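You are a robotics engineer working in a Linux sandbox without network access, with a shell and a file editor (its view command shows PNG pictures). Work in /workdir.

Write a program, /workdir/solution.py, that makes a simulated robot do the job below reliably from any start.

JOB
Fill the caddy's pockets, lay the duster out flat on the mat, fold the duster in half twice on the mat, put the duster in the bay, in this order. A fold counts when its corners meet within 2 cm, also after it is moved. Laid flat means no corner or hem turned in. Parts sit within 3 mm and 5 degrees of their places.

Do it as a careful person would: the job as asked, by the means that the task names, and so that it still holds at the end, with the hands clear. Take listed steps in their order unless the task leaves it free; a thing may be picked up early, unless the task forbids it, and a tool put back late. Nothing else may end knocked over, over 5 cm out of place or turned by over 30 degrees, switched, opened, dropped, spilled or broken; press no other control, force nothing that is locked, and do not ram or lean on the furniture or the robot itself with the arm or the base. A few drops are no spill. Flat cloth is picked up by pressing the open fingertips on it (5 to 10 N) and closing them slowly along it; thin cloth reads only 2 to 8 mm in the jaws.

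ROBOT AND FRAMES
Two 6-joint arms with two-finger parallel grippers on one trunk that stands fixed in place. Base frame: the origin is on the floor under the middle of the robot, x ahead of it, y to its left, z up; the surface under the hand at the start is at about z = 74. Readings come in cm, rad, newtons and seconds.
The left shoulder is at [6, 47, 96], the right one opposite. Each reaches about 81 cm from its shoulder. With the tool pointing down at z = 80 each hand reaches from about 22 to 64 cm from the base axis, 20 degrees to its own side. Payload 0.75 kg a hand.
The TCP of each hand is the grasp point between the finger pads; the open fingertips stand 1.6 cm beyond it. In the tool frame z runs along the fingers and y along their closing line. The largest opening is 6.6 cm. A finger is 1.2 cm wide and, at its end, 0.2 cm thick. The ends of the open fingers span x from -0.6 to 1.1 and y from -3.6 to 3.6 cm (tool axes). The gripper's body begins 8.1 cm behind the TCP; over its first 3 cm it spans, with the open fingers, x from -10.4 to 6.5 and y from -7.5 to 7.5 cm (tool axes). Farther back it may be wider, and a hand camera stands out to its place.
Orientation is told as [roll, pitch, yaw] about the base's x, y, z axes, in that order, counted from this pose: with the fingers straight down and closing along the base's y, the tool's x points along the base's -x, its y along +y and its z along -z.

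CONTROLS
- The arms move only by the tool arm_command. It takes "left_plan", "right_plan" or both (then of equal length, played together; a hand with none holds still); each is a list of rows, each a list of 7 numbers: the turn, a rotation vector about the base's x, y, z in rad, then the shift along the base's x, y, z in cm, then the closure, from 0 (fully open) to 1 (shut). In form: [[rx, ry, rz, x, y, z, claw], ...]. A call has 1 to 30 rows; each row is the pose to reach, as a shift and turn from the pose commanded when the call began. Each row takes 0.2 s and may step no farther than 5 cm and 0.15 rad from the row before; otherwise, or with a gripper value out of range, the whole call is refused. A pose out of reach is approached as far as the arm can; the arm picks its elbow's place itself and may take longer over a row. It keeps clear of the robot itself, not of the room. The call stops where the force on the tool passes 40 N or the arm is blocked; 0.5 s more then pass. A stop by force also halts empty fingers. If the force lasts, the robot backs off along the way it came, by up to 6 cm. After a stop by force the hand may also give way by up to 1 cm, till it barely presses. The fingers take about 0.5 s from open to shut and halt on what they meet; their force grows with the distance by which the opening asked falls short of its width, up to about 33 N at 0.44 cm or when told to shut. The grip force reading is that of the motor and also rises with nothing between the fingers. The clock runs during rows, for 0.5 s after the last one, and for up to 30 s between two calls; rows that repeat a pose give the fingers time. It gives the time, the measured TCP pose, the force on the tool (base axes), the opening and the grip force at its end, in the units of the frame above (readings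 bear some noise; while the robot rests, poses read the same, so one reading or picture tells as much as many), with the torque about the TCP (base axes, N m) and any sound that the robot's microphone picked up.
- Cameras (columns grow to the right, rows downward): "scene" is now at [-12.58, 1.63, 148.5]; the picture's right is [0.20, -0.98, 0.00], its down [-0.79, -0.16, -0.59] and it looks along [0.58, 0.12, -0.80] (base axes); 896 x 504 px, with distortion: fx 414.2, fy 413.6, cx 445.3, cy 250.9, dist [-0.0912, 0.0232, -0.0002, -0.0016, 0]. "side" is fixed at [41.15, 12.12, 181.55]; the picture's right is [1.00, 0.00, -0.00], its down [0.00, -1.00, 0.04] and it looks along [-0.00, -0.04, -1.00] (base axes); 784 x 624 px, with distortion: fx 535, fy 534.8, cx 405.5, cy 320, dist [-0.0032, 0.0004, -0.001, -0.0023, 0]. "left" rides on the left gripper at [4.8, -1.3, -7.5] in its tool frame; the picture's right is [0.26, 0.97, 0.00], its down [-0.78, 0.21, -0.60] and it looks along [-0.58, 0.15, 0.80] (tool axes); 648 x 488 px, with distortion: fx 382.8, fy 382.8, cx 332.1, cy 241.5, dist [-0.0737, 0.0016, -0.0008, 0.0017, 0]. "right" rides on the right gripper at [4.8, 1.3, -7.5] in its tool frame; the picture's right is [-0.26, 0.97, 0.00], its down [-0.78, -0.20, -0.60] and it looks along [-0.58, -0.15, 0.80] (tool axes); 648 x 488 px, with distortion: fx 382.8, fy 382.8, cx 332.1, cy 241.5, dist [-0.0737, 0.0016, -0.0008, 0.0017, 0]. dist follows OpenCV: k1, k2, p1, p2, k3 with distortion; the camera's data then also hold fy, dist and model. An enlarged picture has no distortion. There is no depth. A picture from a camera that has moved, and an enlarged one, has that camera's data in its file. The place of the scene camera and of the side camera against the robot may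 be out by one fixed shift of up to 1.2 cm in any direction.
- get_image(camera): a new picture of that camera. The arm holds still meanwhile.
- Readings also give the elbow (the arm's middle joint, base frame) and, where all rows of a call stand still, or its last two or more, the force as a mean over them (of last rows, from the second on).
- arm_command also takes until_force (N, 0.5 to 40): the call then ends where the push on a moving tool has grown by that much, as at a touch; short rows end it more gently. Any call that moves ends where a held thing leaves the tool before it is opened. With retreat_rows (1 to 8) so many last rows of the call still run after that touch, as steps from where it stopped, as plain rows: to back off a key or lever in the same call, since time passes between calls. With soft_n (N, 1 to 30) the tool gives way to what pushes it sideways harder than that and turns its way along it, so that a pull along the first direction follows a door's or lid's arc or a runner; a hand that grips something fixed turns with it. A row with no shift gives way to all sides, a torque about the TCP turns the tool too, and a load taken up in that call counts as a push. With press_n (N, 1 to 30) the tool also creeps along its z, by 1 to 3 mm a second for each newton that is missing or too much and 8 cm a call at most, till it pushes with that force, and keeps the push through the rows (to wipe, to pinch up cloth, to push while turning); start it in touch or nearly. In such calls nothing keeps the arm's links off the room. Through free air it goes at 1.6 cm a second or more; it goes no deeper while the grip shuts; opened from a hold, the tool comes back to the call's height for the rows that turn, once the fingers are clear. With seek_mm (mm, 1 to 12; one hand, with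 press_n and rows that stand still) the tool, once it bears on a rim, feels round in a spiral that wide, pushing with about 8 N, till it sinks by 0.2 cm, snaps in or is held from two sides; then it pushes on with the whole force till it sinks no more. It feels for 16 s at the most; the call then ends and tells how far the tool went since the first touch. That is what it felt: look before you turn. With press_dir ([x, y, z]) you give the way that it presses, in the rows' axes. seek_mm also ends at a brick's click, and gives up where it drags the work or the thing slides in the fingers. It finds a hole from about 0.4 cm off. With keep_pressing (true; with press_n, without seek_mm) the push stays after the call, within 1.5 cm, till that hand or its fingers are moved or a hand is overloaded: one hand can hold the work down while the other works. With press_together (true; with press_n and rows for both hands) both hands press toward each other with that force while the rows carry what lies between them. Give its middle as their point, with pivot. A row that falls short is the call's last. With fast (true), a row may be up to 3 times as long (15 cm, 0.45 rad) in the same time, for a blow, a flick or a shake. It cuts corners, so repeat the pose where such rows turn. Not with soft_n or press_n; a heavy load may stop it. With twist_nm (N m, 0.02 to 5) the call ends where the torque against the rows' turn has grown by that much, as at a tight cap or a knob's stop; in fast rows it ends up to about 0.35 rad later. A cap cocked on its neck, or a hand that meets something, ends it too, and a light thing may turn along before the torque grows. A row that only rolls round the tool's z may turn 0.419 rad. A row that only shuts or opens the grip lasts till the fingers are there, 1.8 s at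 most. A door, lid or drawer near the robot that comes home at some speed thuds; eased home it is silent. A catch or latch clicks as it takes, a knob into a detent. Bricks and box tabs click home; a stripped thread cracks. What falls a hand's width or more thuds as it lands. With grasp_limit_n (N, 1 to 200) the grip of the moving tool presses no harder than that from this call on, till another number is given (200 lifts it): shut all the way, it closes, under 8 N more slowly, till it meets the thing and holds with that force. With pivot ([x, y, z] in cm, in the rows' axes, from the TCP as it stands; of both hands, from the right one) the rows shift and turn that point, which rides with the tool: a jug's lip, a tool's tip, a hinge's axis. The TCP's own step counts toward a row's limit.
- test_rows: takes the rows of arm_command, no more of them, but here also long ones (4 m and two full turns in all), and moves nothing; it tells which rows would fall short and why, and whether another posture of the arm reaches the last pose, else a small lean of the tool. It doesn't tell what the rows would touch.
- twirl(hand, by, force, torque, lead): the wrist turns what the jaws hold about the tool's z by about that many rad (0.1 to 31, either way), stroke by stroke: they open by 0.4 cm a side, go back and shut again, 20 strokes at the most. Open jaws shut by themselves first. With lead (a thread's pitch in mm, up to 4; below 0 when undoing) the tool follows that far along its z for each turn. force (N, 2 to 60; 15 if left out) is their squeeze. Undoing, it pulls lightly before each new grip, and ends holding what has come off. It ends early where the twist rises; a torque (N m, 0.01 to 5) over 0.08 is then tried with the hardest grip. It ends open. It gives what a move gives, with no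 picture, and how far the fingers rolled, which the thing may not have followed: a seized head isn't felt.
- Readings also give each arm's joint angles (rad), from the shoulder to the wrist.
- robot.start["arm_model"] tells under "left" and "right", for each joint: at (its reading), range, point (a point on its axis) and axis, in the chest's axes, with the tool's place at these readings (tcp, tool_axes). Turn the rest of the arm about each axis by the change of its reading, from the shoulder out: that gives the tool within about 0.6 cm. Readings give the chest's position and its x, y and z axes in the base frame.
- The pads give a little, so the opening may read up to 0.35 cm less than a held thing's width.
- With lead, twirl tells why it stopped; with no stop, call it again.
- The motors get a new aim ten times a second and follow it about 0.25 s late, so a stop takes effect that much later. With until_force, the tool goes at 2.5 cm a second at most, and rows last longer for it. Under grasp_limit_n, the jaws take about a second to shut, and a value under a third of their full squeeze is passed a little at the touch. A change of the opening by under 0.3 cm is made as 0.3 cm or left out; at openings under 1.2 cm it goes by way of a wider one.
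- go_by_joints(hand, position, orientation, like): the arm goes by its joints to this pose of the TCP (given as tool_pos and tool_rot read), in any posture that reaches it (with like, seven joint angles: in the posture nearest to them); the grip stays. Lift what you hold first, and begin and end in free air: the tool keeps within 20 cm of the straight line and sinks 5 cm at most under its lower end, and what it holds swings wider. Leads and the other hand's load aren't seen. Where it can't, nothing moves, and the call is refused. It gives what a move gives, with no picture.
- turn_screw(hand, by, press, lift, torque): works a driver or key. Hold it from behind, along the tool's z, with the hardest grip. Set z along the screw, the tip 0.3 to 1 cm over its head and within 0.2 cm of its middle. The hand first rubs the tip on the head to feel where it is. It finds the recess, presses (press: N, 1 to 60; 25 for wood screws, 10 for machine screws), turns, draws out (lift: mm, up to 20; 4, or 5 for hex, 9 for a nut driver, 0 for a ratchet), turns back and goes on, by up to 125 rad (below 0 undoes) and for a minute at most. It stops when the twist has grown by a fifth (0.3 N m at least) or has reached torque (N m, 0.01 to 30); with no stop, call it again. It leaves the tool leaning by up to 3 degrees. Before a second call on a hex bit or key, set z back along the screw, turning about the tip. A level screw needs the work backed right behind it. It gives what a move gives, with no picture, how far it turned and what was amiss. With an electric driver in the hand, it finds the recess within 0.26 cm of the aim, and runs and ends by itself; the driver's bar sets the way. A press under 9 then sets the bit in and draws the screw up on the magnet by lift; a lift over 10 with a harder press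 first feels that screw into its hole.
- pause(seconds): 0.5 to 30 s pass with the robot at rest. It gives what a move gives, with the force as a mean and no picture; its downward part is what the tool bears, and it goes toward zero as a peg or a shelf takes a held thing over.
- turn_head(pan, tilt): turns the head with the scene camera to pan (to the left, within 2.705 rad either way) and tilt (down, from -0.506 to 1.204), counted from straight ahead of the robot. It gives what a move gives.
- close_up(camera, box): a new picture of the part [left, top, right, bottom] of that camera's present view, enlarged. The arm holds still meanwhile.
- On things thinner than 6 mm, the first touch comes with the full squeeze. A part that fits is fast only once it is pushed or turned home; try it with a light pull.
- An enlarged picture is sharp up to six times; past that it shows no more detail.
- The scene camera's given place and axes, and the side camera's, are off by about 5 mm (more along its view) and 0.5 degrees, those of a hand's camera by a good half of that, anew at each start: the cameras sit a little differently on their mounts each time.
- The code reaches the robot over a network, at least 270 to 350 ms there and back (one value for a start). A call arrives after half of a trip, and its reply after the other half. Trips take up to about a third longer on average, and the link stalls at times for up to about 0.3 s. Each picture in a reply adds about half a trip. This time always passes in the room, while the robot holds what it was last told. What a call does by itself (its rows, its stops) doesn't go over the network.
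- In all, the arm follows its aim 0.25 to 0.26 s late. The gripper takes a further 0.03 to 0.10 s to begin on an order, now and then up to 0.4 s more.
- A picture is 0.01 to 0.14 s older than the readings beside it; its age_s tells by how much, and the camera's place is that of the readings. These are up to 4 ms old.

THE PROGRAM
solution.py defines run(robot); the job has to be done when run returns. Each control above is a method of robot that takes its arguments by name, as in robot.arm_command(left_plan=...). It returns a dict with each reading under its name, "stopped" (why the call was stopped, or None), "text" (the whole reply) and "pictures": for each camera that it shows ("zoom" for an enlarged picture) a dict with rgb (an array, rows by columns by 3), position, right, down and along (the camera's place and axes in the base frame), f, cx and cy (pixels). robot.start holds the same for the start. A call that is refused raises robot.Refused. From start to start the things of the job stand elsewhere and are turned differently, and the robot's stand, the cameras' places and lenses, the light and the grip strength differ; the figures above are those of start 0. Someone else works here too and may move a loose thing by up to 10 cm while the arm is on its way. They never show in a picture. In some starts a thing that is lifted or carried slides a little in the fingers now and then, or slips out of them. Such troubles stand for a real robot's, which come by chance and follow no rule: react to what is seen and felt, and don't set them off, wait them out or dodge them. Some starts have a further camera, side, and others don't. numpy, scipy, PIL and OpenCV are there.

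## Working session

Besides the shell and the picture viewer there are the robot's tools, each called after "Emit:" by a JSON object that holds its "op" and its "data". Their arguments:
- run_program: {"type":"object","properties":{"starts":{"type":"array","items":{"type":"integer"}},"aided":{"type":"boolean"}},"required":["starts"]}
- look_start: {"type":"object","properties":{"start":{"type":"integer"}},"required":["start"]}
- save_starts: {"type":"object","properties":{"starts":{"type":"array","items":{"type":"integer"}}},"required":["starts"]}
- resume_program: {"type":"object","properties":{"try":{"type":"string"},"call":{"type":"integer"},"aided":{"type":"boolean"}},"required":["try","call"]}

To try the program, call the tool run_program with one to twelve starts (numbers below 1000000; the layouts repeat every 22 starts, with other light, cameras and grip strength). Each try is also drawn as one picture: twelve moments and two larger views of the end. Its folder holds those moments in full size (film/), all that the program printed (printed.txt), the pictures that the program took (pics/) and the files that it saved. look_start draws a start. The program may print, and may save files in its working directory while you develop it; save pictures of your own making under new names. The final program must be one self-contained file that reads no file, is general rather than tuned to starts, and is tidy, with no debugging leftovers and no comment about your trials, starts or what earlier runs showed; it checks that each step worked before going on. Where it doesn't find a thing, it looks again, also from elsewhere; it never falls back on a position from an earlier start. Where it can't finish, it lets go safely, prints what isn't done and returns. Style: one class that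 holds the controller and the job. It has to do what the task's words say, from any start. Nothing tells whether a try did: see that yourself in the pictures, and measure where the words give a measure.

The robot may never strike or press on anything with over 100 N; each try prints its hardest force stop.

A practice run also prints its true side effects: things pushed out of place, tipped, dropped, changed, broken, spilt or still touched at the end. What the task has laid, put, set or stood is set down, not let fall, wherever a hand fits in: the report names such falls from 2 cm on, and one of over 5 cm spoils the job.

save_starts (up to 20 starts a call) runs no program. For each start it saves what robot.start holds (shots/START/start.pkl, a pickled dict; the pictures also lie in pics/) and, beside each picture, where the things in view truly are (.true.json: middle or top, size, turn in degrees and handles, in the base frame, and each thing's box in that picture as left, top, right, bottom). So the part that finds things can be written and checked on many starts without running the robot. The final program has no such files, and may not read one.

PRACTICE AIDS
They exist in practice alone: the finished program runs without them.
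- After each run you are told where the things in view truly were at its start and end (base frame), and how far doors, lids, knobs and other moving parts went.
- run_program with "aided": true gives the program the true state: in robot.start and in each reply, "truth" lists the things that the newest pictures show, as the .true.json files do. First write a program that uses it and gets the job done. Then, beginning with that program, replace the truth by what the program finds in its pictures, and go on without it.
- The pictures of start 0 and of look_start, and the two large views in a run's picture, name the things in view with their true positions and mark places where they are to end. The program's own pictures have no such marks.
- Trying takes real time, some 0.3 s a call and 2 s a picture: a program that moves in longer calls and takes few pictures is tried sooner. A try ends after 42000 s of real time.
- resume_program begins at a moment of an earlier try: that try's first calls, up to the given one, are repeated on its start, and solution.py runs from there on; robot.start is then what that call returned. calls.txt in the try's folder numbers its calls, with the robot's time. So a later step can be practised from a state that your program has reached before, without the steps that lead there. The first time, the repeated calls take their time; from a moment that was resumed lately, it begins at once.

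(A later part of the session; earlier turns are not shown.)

```bash
cd /workdir; wc -l src/*.py dev/*.py; cat solution.py; cat src/f_duster.py
```

```text
   397 src/a_geom.py
   177 src/b_cloth.py
   322 src/c_parts.py
   202 src/d_ctrl.py
   295 src/e_caddy.py
   513 src/f_duster.py
   140 dev/b_044.py
     3 dev/build.py
    15 dev/byv.py
    40 dev/cl.py
   130 dev/cl2.py
    32 dev/cl3.py
    12 dev/corner.py
    12 dev/crep.py
    82 dev/dbg.py
    15 dev/ear.py
    14 dev/f1tab.py
   459 dev/f_044.py
   311 dev/f_old.py
    26 dev/fake.py
    24 dev/full.py
  1906 dev/job.py
  1811 dev/job_050.py
  1906 dev/job_052.py
     7 dev/last.py
   111 dev/lib.py
    10 dev/multi.py
    23 dev/pa.py
     8 dev/pick.py
    14 dev/ps.py
    27 dev/pv.py
    17 dev/rep.py
    15 dev/sheet.py
    10 dev/st2.py
    24 dev/states.py
    10 dev/t1.py
    10 dev/t10.py
     9 dev/t11.py
    13 dev/t12.py
    13 dev/t13.py
    12 dev/t14.py
    13 dev/t15.py
    18 dev/t16.py
     3 dev/t17.py
    14 dev/t18.py
    14 dev/t19.py
    10 dev/t2.py
     9 dev/t20.py
    12 dev/t21.py
    31 dev/t22.py
    16 dev/t23.py
     9 dev/t24.py
    10 dev/t25.py
    11 dev/t26.py
    24 dev/t27.py
    13 dev/t28.py
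    17 dev/t29.py
    19 dev/t3.py
     8 dev/t30.py
    18 dev/t31.py
    11 dev/t32.py
     8 dev/t4.py
     8 dev/t5.py
     7 dev/t6.py
     5 dev/t7.py
    18 dev/t8.py
    16 dev/t9.py
    43 dev/tipdata.py
    77 dev/vis0.py
    93 dev/x1.py
   134 dev/x2.py
   107 dev/x3.py
   205 dev/x4.py
    10 dev/y1.py
    87 dev/z1.py
 10275 total
import sys; sys.path.insert(0,'/workdir/dev')
from z1 import *
run=guarded(Z,main)

    # ------------------------------------------------------------ handling cloth

    first_force, hem_along = 4, 3.3

    def tip(self, hand):
        place, axes = self.pose(hand)
        return place + tip_offset(axes)

    def is_clear(self, place, axes, gap):
        """Whether the gripper keeps off the table, the robot's deck and the back of the bench."""
        points = body(place, axes, gap)
        x, height = points[:, 0], points[:, 2] - TABLE
        base = min(norm(points[:, :2] - arm.shoulder[:2]).min() for arm in self.arms.values())
        return not (np.any(height[16:] < 0.7) or np.any((x < 18.3) & (height < 9.5)) or base < 11.8
                    or np.any((x > self.mat.centre[0] + 22 + 0.3 * height) & (height < 28)))

    def stance(self, hand, spot, yaw, lean=0.0, gap=4.5, roll=0.0):
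        """A pose with the fingertips at the spot, leaning as near to the given angle as can be."""
        blocks = [block for block in self.blocks() if block[2] > FLOOR]
        for tried in sorted(np.arange(-0.5, 0.78, 0.06), key=lambda angle: abs(angle - lean)):
            pose = tip_pose(spot, tool_axes(yaw, tried, roll))
            if reaches(self.arms[hand], *pose) and self.is_clear(*pose, gap) and clearance(body(*pose, gap), blocks) > 0.8:
                return pose
        return None

    def reaching(self, hand, spot, height, axes, ahead=(1.0, 0.0)):
        """A pose with the fingertips at the spot. As far as need be, they tip ahead or away from the shoulder."""
        spot = at_height(spot, height)
        out = unit((spot - self.arms[hand].shoulder)[:2])
        twist = wrap(heading(out) - heading(-across(axes[:2, 1])))
        for short, (tip, tilt, share) in product(np.arange(0, 30, 1.5), WAYS_TO_REACH):
            tipped = turn(level(-tilt * across(out))) @ turn(level(-tip * across(ahead))) @ about_z(share * twist) @ axes
            pose = tip_pose(spot - level(short * out), tipped)
            if reaches(self.arms[hand], *pose) and self.is_clear(*pose, 0.0):
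                return pose
        return self.goal(hand)

    def carry(self, paths, speed=14.0, **options):
        """Lead the fingertips through waypoints (spot, height, axes)."""
        return self.travel({hand: [self.reaching(hand, *point) for point in path] for hand, path in paths.items()},
                           speed=speed, **options)

    def lay_down(self, paths, speed=14.0):
        """Carry the fingertips down through waypoints, making up on the way for how high they really are."""
        for points in zip(*paths.values()):
            poses = {hand: self.reaching(hand, *point) for hand, point in zip(paths, points)}
            self.travel({hand: [(place + (self.goal(hand)[0] - self.pose(hand)[0]) * UP, axes)]
                         for hand, (place, axes) in poses.items()}, speed=speed)

    def correct(self, poses, deeper=0.0):
        """Add what the tools lack of these poses to their command."""
        paths = {}
        for hand, (place, axes) in poses.items():
            now, goal = self.pose(hand), self.goal(hand)
            paths[hand] = [(goal[0] + place - now[0] - deeper * UP, axes @ now[1].T @ goal[1])]
        self.travel(paths, speed=6, rest=1)

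    def come_down(self, poses, gap, clear=8.0):
        """Bring open fingers over these poses, and gently down into them."""
        paths = {}
        for hand, (place, axes) in poses.items():
            start = self.goal(hand)[0]
            paths[hand] = [(np.r_[start[:2], max(start[2], place[2] + clear)],), (place + clear * UP, axes, gap),
                           (place + 1.5 * UP,)]
        self.travel(paths, rest=1)
        self.correct(poses, -0.6)
        self.correct(poses)

    def gather(self, slides, **options):
        """Shut the fingers slowly along the cloth, while each hand slides as given."""
        paths = {}
        for hand, slide in slides.items():
            place, gap = self.goal(hand)[0], self.gap[hand]
            steps = [gap] * (4 if options else 1) + list(np.arange(gap - 0.65, 1.6, -0.65)) + [1.3, 0.55, 0.0]
            paths[hand] = [(place + slide * (1 - step / gap), None, step) for step in steps]
        self.travel(paths, **options)

    def holds_cloth(self, hand):
        return self.opening(hand) > 0.08

    def take_up(self, hands):
        """Raise a pinch a little, and grip anew where the fingers have jammed short of full force."""
        low = {hand: self.pose(hand)[0] for hand in hands}
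        self.travel({hand: [(self.goal(hand)[0] + 2.8 * UP,)] for hand in hands}, speed=8, rest=1)
        for hand in hands:
            self.aim[hand][0][2] = self.reading(hand)[0][2] + 0.7
        for _ in range(3):
            weak = [hand for hand in hands if self.holds_cloth(hand) and self.state[hand + "_grasp_force"] < 12]
            if not weak:
                break
            self.travel({hand: [(low[hand] + 0.3 * UP,), (), (None, None, 1.3), (None, None, 0.0), self.goal(hand)]
                         for hand in weak}, rest=1)

    def pinch(self, poses, gap=4.5, inward=None):
        """Press the open fingertips on the cloth and pinch it up. True if every hand has it.

        Of two hands, each keeps its inner finger still, so that they don't pull against one another.
        A hand that comes up empty tries again, harder, and a little nearer to the inward point.
        """
        middle, empty = np.mean([place for place, _ in poses.values()], 0), dict(poses)
        for force in (self.first_force, 7, 9):
            self.come_down(empty, gap)
            self.gather({hand: level(axes[:, 1]) * (axes[:, 1] @ unit(level(middle - place))) * (gap / 2 - 0.1)
                         for hand, (place, axes) in empty.items()}, press_n=force, press_dir=[0, 0, -1])
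            self.take_up(empty)
            empty = {hand: (place if inward is None else place + level(unit(inward - place[:2])), axes)
                     for hand, (place, axes) in empty.items() if not self.holds_cloth(hand)}
            if not empty:
                break
        return all(map(self.holds_cloth, poses))

    def straddle(self, hand, pose, gap):
        """Shut the fingers on what stands up between them, without pressing on the cloth below."""
        self.come_down({hand: pose}, gap, 5.0)
        self.gather({hand: 0.0})
        self.take_up([hand])

    def smooth_out(self, sweeps, further=0.0):
        """Set pinches down and open the fingers along the cloth, so that it lies flat again."""
        self.correct({hand: (self.pose(hand)[0] + (TABLE + 0.15 - self.tip(hand)[2]) * UP, self.pose(hand)[1])
                      for hand in sweeps}, 0.3)
        self.travel({hand: [(self.goal(hand)[0] + level(sweep), None, 4.5)] for hand, sweep in sweeps.items()}, rows=4, rest=1)
        if further:
            self.travel({hand: [(self.goal(hand)[0] + [0, further * SIDE[hand], 0],)] for hand in sweeps}, speed=6, rest=1)
        self.park(*sweeps)

    def put_back(self, *hands):
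        self.smooth_out({hand: np.zeros(2) for hand in hands})

    def let_go(self, hands, sweep):
        """Open the fingers and draw them out of a crease, tipping it over."""
        paths = {}
        for hand in hands:
            place = self.goal(hand)[0]
            paths[hand] = [(None, None, 2.0), (place + 1.3 * UP,), (place + np.r_[sweep, 1.8], None, 3.0),
                           (place + np.r_[1.2 * sweep, 7],)]
        self.travel(paths, speed=8)
        self.park(*hands)

    # ------------------------------------------------------------ opening the duster

    def see_duster(self):
        """The duster's outline and shape from an enlarged picture, looking round for it if need be."""
        bench, region = square(self.mat.centre, [25, 62]), square(self.work_centre(False), [25, 30])
        for _ in range(3):
            duster = find_duster(self.scene(at_height(region, 0.0)), bench)
            if duster and duster.whole:
                break
            duster = find_duster(self.scene(), bench)
            if duster:
                region = square(duster.centre, 27)
        return duster

    def work_centre(self, on_mat=True):
        """The place for the open duster that both arms reach best: wholly on the mat, or anywhere near it."""
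        room = np.full(2, MAT_HALF - CLOTH / 2 - 1.5) if on_mat else np.array([5.5, 14.0])
        return np.clip([43.5, 0.0], self.mat.centre - room, self.mat.centre + room)

    def pinch_near(self, hand, duster, tip, yaw, lean=0.0, within=1.5, room=0.95):
        """The best pinch at a tip of the outline, with both fingertips this far on the cloth, and its cost."""
        offsets = np.mgrid[-7:7.1:0.35, -7:7.1:0.35].reshape(2, -1).T
        middles = tip.spot + offsets[depth_in(duster.outline, tip.spot + offsets) > room + 0.3]
        parallax = np.clip(4 * tip.rough - 0.6, 0, 1.5) * unit(tip.spot - duster.view.place[:2])
        options = []
        for change in np.linspace(-within, within, 13):
            ends = square([0, 0], [0.6, 2.1], yaw + change)
            depth = depth_in(duster.outline, middles + np.vstack([ends, ends + parallax])[:, None]).min(0)
            costs = norm(middles - tip.spot) + 6 * np.maximum(room - depth, 0)
            if len(costs):
                options.append((costs.min() + 3 * abs(change) / (1 + within), middles[costs.argmin()], yaw + change))
        for cost, middle, facing in sorted(options, key=lambda option: option[0]):
            pose = self.stance(hand, at_height(middle, 0.3), facing, lean)
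            if pose:
                return Bag(pose=pose, cost=cost)
        return None

    def pinch_pair(self, duster, tips, **options):
        """Pinches for both hands at two tips, or None. They close along their line if there is room for it."""
        line = np.pi / 2 + wrap(heading(tips[LEFT].spot - tips[RIGHT].spot) - np.pi / 2)
        if abs(line - np.pi / 2) > 1.9:
            return None
        for facing, lean in ((False, 0.0), (True, 0.3), (True, 0.7)):
            grips = {hand: self.pinch_near(hand, duster, tips[hand], line - np.pi * ((hand == LEFT) if facing else 0.5),
                                           lean, **options) for hand in SIDE}
            if all(grips.values()):
                left, right = (grip.pose for grip in grips.values())
                if cdist(body(*left, 4.5), body(*right, 4.5)).min() > 3 and (facing or norm(left[0] - right[0]) > 21):
                    return Bag(poses={LEFT: left, RIGHT: right}, facing=facing, costs=[grip.cost for grip in grips.values()])
        return None

    def hem_pinches(self, duster, shape):
        """Pinches on the near hem of a duster that is mostly open, just in from its corners, or None."""
        if duster.area < 0.76 * CLOTH ** 2 or shape.skew > 0.35 or shape.sides[1] < CLOTH - 3:
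            return None
        tips = {}
        for hand, corner in ((LEFT, 1), (RIGHT, 2)):
            along = unit(shape.corners[3 - corner] - shape.corners[corner])
            axes = np.array([along, SIDE[hand] * across(along)])
            near = duster.outline[norm(duster.outline - shape.corners[corner]) < shape.blunt[corner] + 3]
            tips[hand] = Bag(spot=((near @ axes.T).min(0) + [self.hem_along, 1.1]) @ axes, rough=0.0)
        return self.pinch_pair(duster, tips, within=0.4, room=0.3)

    def best_pair(self, duster, tips, whim):
        """The best two-handed pass that the arms can make, or None. With some whim it isn't always the same."""
        pairs = [(pair_merit(duster, a, b) + whim * self.dice.random(), a, b)
                 for a, b in permutations(tips, 2) if norm(a.spot - b.spot) > 14]
        best = None
        for merit, a, b in sorted(pairs, key=lambda pair: -pair[0])[:24]:
            hold = self.pinch_pair(duster, {LEFT: a, RIGHT: b}) if best is None or merit > best.merit else None
            if hold:
                hold.merit = merit - 0.02 * sum(max(cost - 3.5, 0) for cost in hold.costs)
                hold.way = np.sign((duster.centre - a.spot) @ across(a.spot - b.spot))
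                if best is None or hold.merit > best.merit:
                    best = hold
        return best

    def best_single(self, duster, tips):
        """The tip that is most likely a corner, as a hand and its pinch."""
        for tip in sorted(tips, key=lambda tip: -tip.odds - 0.02 * norm(tip.spot - duster.centre)):
            for hand in SIDE:
                grip = self.pinch_near(hand, duster, tip, heading(tip.spot - self.arms[hand].shoulder[:2]))
                if grip:
                    return hand, grip.pose
        return None

    def apart(self, hold, lines):
        """Waypoints for both hands at the ends of level lines (centre, height, and heading if not along y)."""
        paths, lean = {hand: [] for hand in SIDE}, float(np.interp(hold.width, [12, 22], [0.75, 0.3]))
        for (centre, height, *line), hand in product(lines, SIDE):
            line = line[0] if line else np.pi / 2
            axes = tool_axes(line - np.pi * (hand == LEFT), lean) if hold.facing else tool_axes(line - np.pi / 2)
            paths[hand].append((centre + SIDE[hand] * hold.width / 2 * toward(line), height, axes))
        return paths

    def hand_span(self):
        return float(norm(self.tip(LEFT) - self.tip(RIGHT)))

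    def hang_between(self, hold, centre, height, **options):
        """Lift what both hands hold, and swing it square to the robot."""
        left, right = self.tip(LEFT)[:2], self.tip(RIGHT)[:2]
        start, twist = (left + right) / 2, wrap(heading(left - right) - np.pi / 2)
        hold.width = self.hand_span() + 0.8
        self.carry(self.apart(hold, [(start + part ** 2 * (centre - start), part * height, np.pi / 2 + twist * (1 - part ** 2))
                                     for part in np.linspace(0.25, 1, 4)]), **options)

    def pull_taut(self, hold, centre, height):
        """Draw the hands apart till the cloth holds them back."""
        while hold.width < 42 and hold.width - self.hand_span() < 1.7 and all(map(self.holds_cloth, SIDE)):
            hold.width += 2.0
            self.carry(self.apart(hold, [(centre, height)]), rest=1)
        hold.width = self.hand_span() + 0.8

    def spread(self, duster, hold, way, on_mat):
        """Hang the duster between both hands and lay it down, moving this way along x."""
        if not self.pinch(hold.poses, 4.5 if hold.facing else 4.3, duster.centre):
            self.put_back(*SIDE)
            return
        way = np.array([way, 0])
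        self.hang_between(hold, self.work_centre(False) - 8 * way, 30.0)
        self.pull_taut(hold, self.work_centre(False) - 8 * way, 30.0)
        end = self.work_centre(on_mat) + (CLOTH / 2 - (4.8 if hold.facing else 1.2)) * way
        end[1] = max(end[1], self.mat.centre[1] - 25 + hold.width / 2)
        self.laid = [end + [0, side * hold.width / 2] for side in (1, -1)]
        self.carry(self.apart(hold, [(end - 31 * way, 28.0)]), rest=3)
        self.lay_down(self.apart(hold, [(end - 17 * way, 15.0), (end - 4.5 * way, 4.2)]))
        hold.width -= 0.0 if hold.facing else min(2.4, hold.width - 17.5)
        self.lay_down(self.apart(hold, [(end, 1.0)]))
        if hold.facing:
            self.smooth_out({hand: 2.6 * way for hand in SIDE})
        else:
            self.smooth_out({hand: 0.8 * way + [0, 2 * SIDE[hand]] for hand in SIDE}, 1.5)

    def trail(self, duster, hand, pose):
        """Hang the duster from one pinch, so that it untwists, and trail it across the bench."""
        if not self.pinch({hand: pose}, inward=duster.centre):
            self.park(hand)
            return
        start, end = self.work_centre(False) + {LEFT: [[1, -16], [-6, 22]], RIGHT: [[11, 14], [-10, -12]]}[hand]
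        axes = tool_axes(heading(start - self.arms[hand].shoulder[:2]))
        self.carry({hand: [(self.tip(hand), 15.0, pose[1]), ((self.tip(hand)[:2] + start) / 2, 36.0, axes),
                           (start, 36.0, axes)]}, speed=16)
        self.lay_down({hand: [(start + part * (end - start), height, axes)
                              for part, height in ((0.5, 19.0), (0.9, 4.5), (1.0, 1.5))]})
        self.smooth_out({hand: 1.5 * unit(end - start)})
        self.laid = [end, end]

    def bend_back(self, shape, corner):
        """Grip a corner that stands up by its faces and bend it the other way, so that it stays flat."""
        inward, options = bisector(shape, corner), []
        spot = shape.corners[corner] + 1.9 * inward
        for hand, side in product(SIDE, (1, -1)):
            yaw, shoulder = heading(side * across(inward)), self.arms[hand].shoulder[:2]
            pose, twist = self.stance(hand, at_height(spot, 0.45), yaw, gap=5.0), abs(wrap(yaw - heading(spot - shoulder)))
            if pose and twist < 2.2:
                options.append((twist + 3 * abs(pose[1][2, 0]) + 0.05 * norm(spot + 12 * inward - shoulder), hand, pose))
        if not options:
            return False
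        _, hand, pose = min(options, key=itemgetter(0))
        self.straddle(hand, pose, 5.0)
        if not self.holds_cloth(hand):
            self.park(hand)
            return True
        for stroke in (((2, 6), (8, 6), (12, 2), (13, 0.7)), ((9, 5), (3, 4.5), (-0.5, 2), (-0.5, 0.8))):
            points = [(spot + reach * inward, height, pose[1]) for reach, height in stroke]
            self.carry({hand: points[:-1]}, speed=12)
            self.lay_down({hand: points[-1:]}, 6)
        self.let_go([hand], -1.5 * inward)
        return True

    def open_further(self, duster, passes):
        """One pass toward a flat duster, chosen by how it lies and by the passes before it. Its kind.

        A corner or hem that is tucked under stays so until the duster has been turned over.
        """
        shape, kinds = duster.shape, [kind for kind, _ in passes]
        corner = standing_corner(duster, shape)
        if corner is not None and "bend" not in kinds[-1:] and self.bend_back(shape, corner):
            return "bend"
        circling = len(kinds) >= 9 and "rough" not in kinds[-9:]
        hold = None if circling or self.laid is None else self.hem_pinches(duster, shape)
        if hold:
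            trailing = cdist(shape.corners, np.linspace(*self.laid, 20)).min(1) > 15
            tucked = np.any(shape.blunt[trailing] > 1.15) and kinds[-1:] != ["turn"]
            turning = tucked or [kind for kind in kinds if kind != "bend"][-2:] == ["hem", "hem"]
            self.spread(duster, hold, 1 if turning else -1, not turning)
            return "turn" if turning else "hem"
        areas = [area for _, area in passes[-3:]]
        stuck = len(areas) == 3 and duster.area < min(areas[0] + 20, 0.7 * CLOTH ** 2) and "trail" not in kinds[-3:]
        tips = outline_tips(duster, self.laid)
        hold = None if stuck or self.laid is None else self.best_pair(duster, tips, 0.1 * min(kinds[-3:].count("rough"), 2))
        if hold:
            self.spread(duster, hold, hold.way, False)
            return "rough"
        single = self.best_single(duster, tips)
        if single:
            self.trail(duster, *single)
        return "trail"

    def lay_flat(self):
        """Open the duster pass by pass till it lies flat on the mat. The pinches for its first fold, or None."""
        passes = []
        while self.has_time():
            duster = self.see_duster()
            if duster is None:
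                return None
            poses = self.first_fold_pinches(duster.shape)
            if poses:
                return poses
            passes.append((self.open_further(duster, passes), duster.area))
        return None

    def has_time(self):
        return self.state["t"] < TIME_LIMIT

    # ------------------------------------------------------------ folding

    def is_on_mat(self, shape):
        return bool(np.abs((shape.corners - self.mat.centre) @ about_z(self.mat.yaw)[:2, :2]).max() < MAT_HALF + 0.5)

    def first_fold_pinches(self, shape):
        """Pinches at both ends of the flat duster's middle line, or None if it doesn't lie right."""
        if not (has_shape(shape, CLOTH, CLOTH, 1.15) and self.is_on_mat(shape) and abs(shape.yaw) < 0.35):
            return None
        ends = {LEFT: shape.corners[:2].mean(0), RIGHT: shape.corners[2:].mean(0)}
        line = heading(ends[LEFT] - ends[RIGHT])
        poses = {hand: self.stance(hand, at_height(ends[hand] - 2.2 * SIDE[hand] * toward(line), 0.3),
                                   line - np.pi * (hand == LEFT), 0.3) for hand in SIDE}
        return poses if all(poses.values()) else None

    def fold_lengthwise(self, poses):
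        """Hang the duster from its middle line and lay it down with the crease toward the robot."""
        if not self.pinch(poses):
            self.put_back(*SIDE)
            return
        hold, end = Bag(facing=True), np.array([max(self.mat.centre[0] - 14, 34.0), self.work_centre()[1]])
        self.hang_between(hold, end + [19, 0], 15.5, speed=10, rest=3)
        self.lay_down(self.apart(hold, [(end + [back, 0], height)
                                        for back, height in ((14, 11.5), (8, 9.5), (1.5, 4.5), (0, 3.2), (0, 1.0))]), 10)
        self.let_go(SIDE, np.array([-3.5, 0]))
        self.laid = [end + [0, side * hold.width / 2] for side in (1, -1)]

    def lead_packet(self, hand, end, yaw, points, speed=10):
        """Lead the packet by its crease toward an end, through points (distance before it, height, roll)."""
        left = across(toward(yaw))
        self.lay_down({hand: [(end + back * left, height, tool_axes(yaw, 0.0, roll), -SIDE[hand] * left)
                              for back, height, roll in points]}, speed)

    def fold_across(self, strip, roll=0.6):
        """Fold the strip in half toward the caddy.

        A pinch takes only the upper layer, except at the crease. So a ridge is raised there first;
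        it runs across both layers, and the fingers then close on it at the strip's middle.
        """
        hand, middle = LEFT if strip.centre[1] > 3 else RIGHT, strip.corners.mean(0)
        crease = strip.corners[1:3].mean(0) + 1.2 * toward(strip.yaw)
        crease = self.stance(hand, at_height(crease, 0.3), strip.yaw, gap=6.5)
        ridge = self.stance(hand, at_height(middle, 0.45), strip.yaw)
        if not (crease and ridge and self.pinch({hand: crease}, 6.5, middle)):
            self.park(hand)
            return
        self.travel({hand: [(crease[0] + 4 * UP,), (crease[0] + 0.5 * UP,), (None, None, 2.0), (crease[0] + 6 * UP,)]}, speed=7)
        self.straddle(hand, ridge, 4.5)
        if self.opening(hand) < 0.32:
            self.put_back(hand)
            return
        end = np.maximum(self.mat.centre - [9.5, 7], [37, 6 if hand == LEFT else -30])
        self.carry({hand: [(middle, 11.0, ridge[1]), (end + [0, 22], 16.0, tool_axes(0.0), (0, -SIDE[hand]))]}, speed=10, rest=3)
        self.lead_packet(hand, end, 0.0, ((19, 12.5, 0.3 * roll), (7, 8.5, 0.7 * roll), (1.5, 3.4, roll), (0, 1.2, roll)))
        self.let_go([hand], np.array([0, -3.5]))
        self.laid = [end + [side * CLOTH / 4, 0] for side in (1, -1)]

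    def see_shape(self):
        duster = self.see_duster()
        return duster and duster.shape

    def fold_twice(self):
        """Lay the duster flat and fold it, beginning anew where a fold goes wrong. The packet's shape, or None."""
        for poses in iter(self.lay_flat, None):
            self.fold_lengthwise(poses)
            shape = self.see_shape()
            for _ in range(3):
                if not (shape and is_strip(shape) and self.is_on_mat(shape)):
                    break
                self.fold_across(shape)
                shape = self.see_shape()
                if shape and is_packet(shape) and self.is_on_mat(shape):
                    return shape
        return None

    # ------------------------------------------------------------ stowing

    def bay_centre(self):
        return placed(self.caddy, [BAY_MIDDLE, 0, 0])[:2]

    def scoop(self, hand, packet, floor=0.0, along=0.0):
        """Grip all layers of the packet at its last crease: one finger slides under it as the two close."""
        inward = across(toward(packet.yaw))
        spot = packet.corners[2:].mean(0) + 1.45 * inward + (along - 0.4) * toward(packet.yaw)
        pose = self.stance(hand, at_height(spot, floor + 0.25), packet.yaw, roll=0.11)
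        if pose is None:
            return False
        self.come_down({hand: pose}, 4.5)
        self.correct({hand: pose}, 0.5)
        self.gather({hand: level(2.25 * inward)})
        self.take_up([hand])
        if self.opening(hand) < 0.32:
            self.put_back(hand)
            return False
        return True

    def lay_in_bay(self, packet, height=7.0, roll=0.6, along=0.0):
        """Lead the packet low over the bench, so that its layers keep together, and into the bay."""
        yaw, start = heading(self.caddy[1][:, 0]), self.tip(RIGHT)[:2]
        end = self.bay_centre() - 4.3 * across(toward(yaw)) + (along - 0.4) * toward(yaw)
        self.carry({RIGHT: [(start + [0.2 * (end[0] - start[0]), -3], 4.0, tool_axes(packet.yaw, 0.0, roll / 2), (0, 1)),
                            ([end[0], max(start[1] - 14, end[1] + 25)], height - 1, tool_axes(yaw, 0.0, roll), (0, 1))]}, speed=10)
        self.lead_packet(RIGHT, end, yaw, ((20, height, roll), (height + 1, height, roll), (2.5, 4.6, roll), (0, 1.7, roll)), 9)
        self.let_go([RIGHT], -2.0 * across(toward(yaw)))

    def see_in_bay(self):
        """The duster in the bay as the hand's camera shows it, or None."""
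        bay, yaw = self.bay_centre(), heading(self.caddy[1][:, 0])
        self.move(RIGHT, *self.viewpoint(RIGHT, bay), FULL_GAP, speed=22, rest=3)
        duster = find_duster(self.glance(RIGHT), square(bay + toward(yaw), BAY_HALF + 2, yaw), FLOOR + 0.4)
        self.park(RIGHT)
        return duster

    def is_stowed(self):
        """Whether the folded duster lies within the bay."""
        duster = self.see_in_bay()
        if duster is None:
            return False
        over = np.abs((duster.outline - self.bay_centre()) @ self.caddy[1][:2, :2]) - BAY_HALF
        return over.max() < 0.5 and is_packet(duster.shape)

    def stow(self, shape):
        """Put the packet in the bay, taking it up again while it stays folded. True once it lies there."""
        for _ in range(4):
            if self.locate_caddy() and self.scoop(RIGHT, shape):
                self.lay_in_bay(shape)
                if self.is_stowed():
                    return True
            shape = self.see_shape()
            if not (shape and is_packet(shape)):
                break
        return False

    # ------------------------------------------------------------ the whole job

    def prepare(self):
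        """Level the scene camera and calibrate both arms on the mat."""
        self.park(LEFT, RIGHT)
        if not self.find_table():
            return False
        for hand in (RIGHT, LEFT):
            calibrated = self.calibrate(hand)
            self.park(hand)
            if not calibrated:
                return False
        return True

    def work(self):
        """Do the steps in their order, and tell what is left undone."""
        if not self.prepare():
            return ["all of the job: the mat wasn't seen well enough"]
        undone_steps = [] if self.fill_caddy() else ["filling the caddy's pockets"]
        if self.caddy is None:
            return ["all of the job: the caddy wasn't found"]
        for packet in iter(self.fold_twice, None):
            if self.stow(packet):
                return undone_steps
        return undone_steps + ["laying the duster flat, folding it and putting it in the bay"]
```

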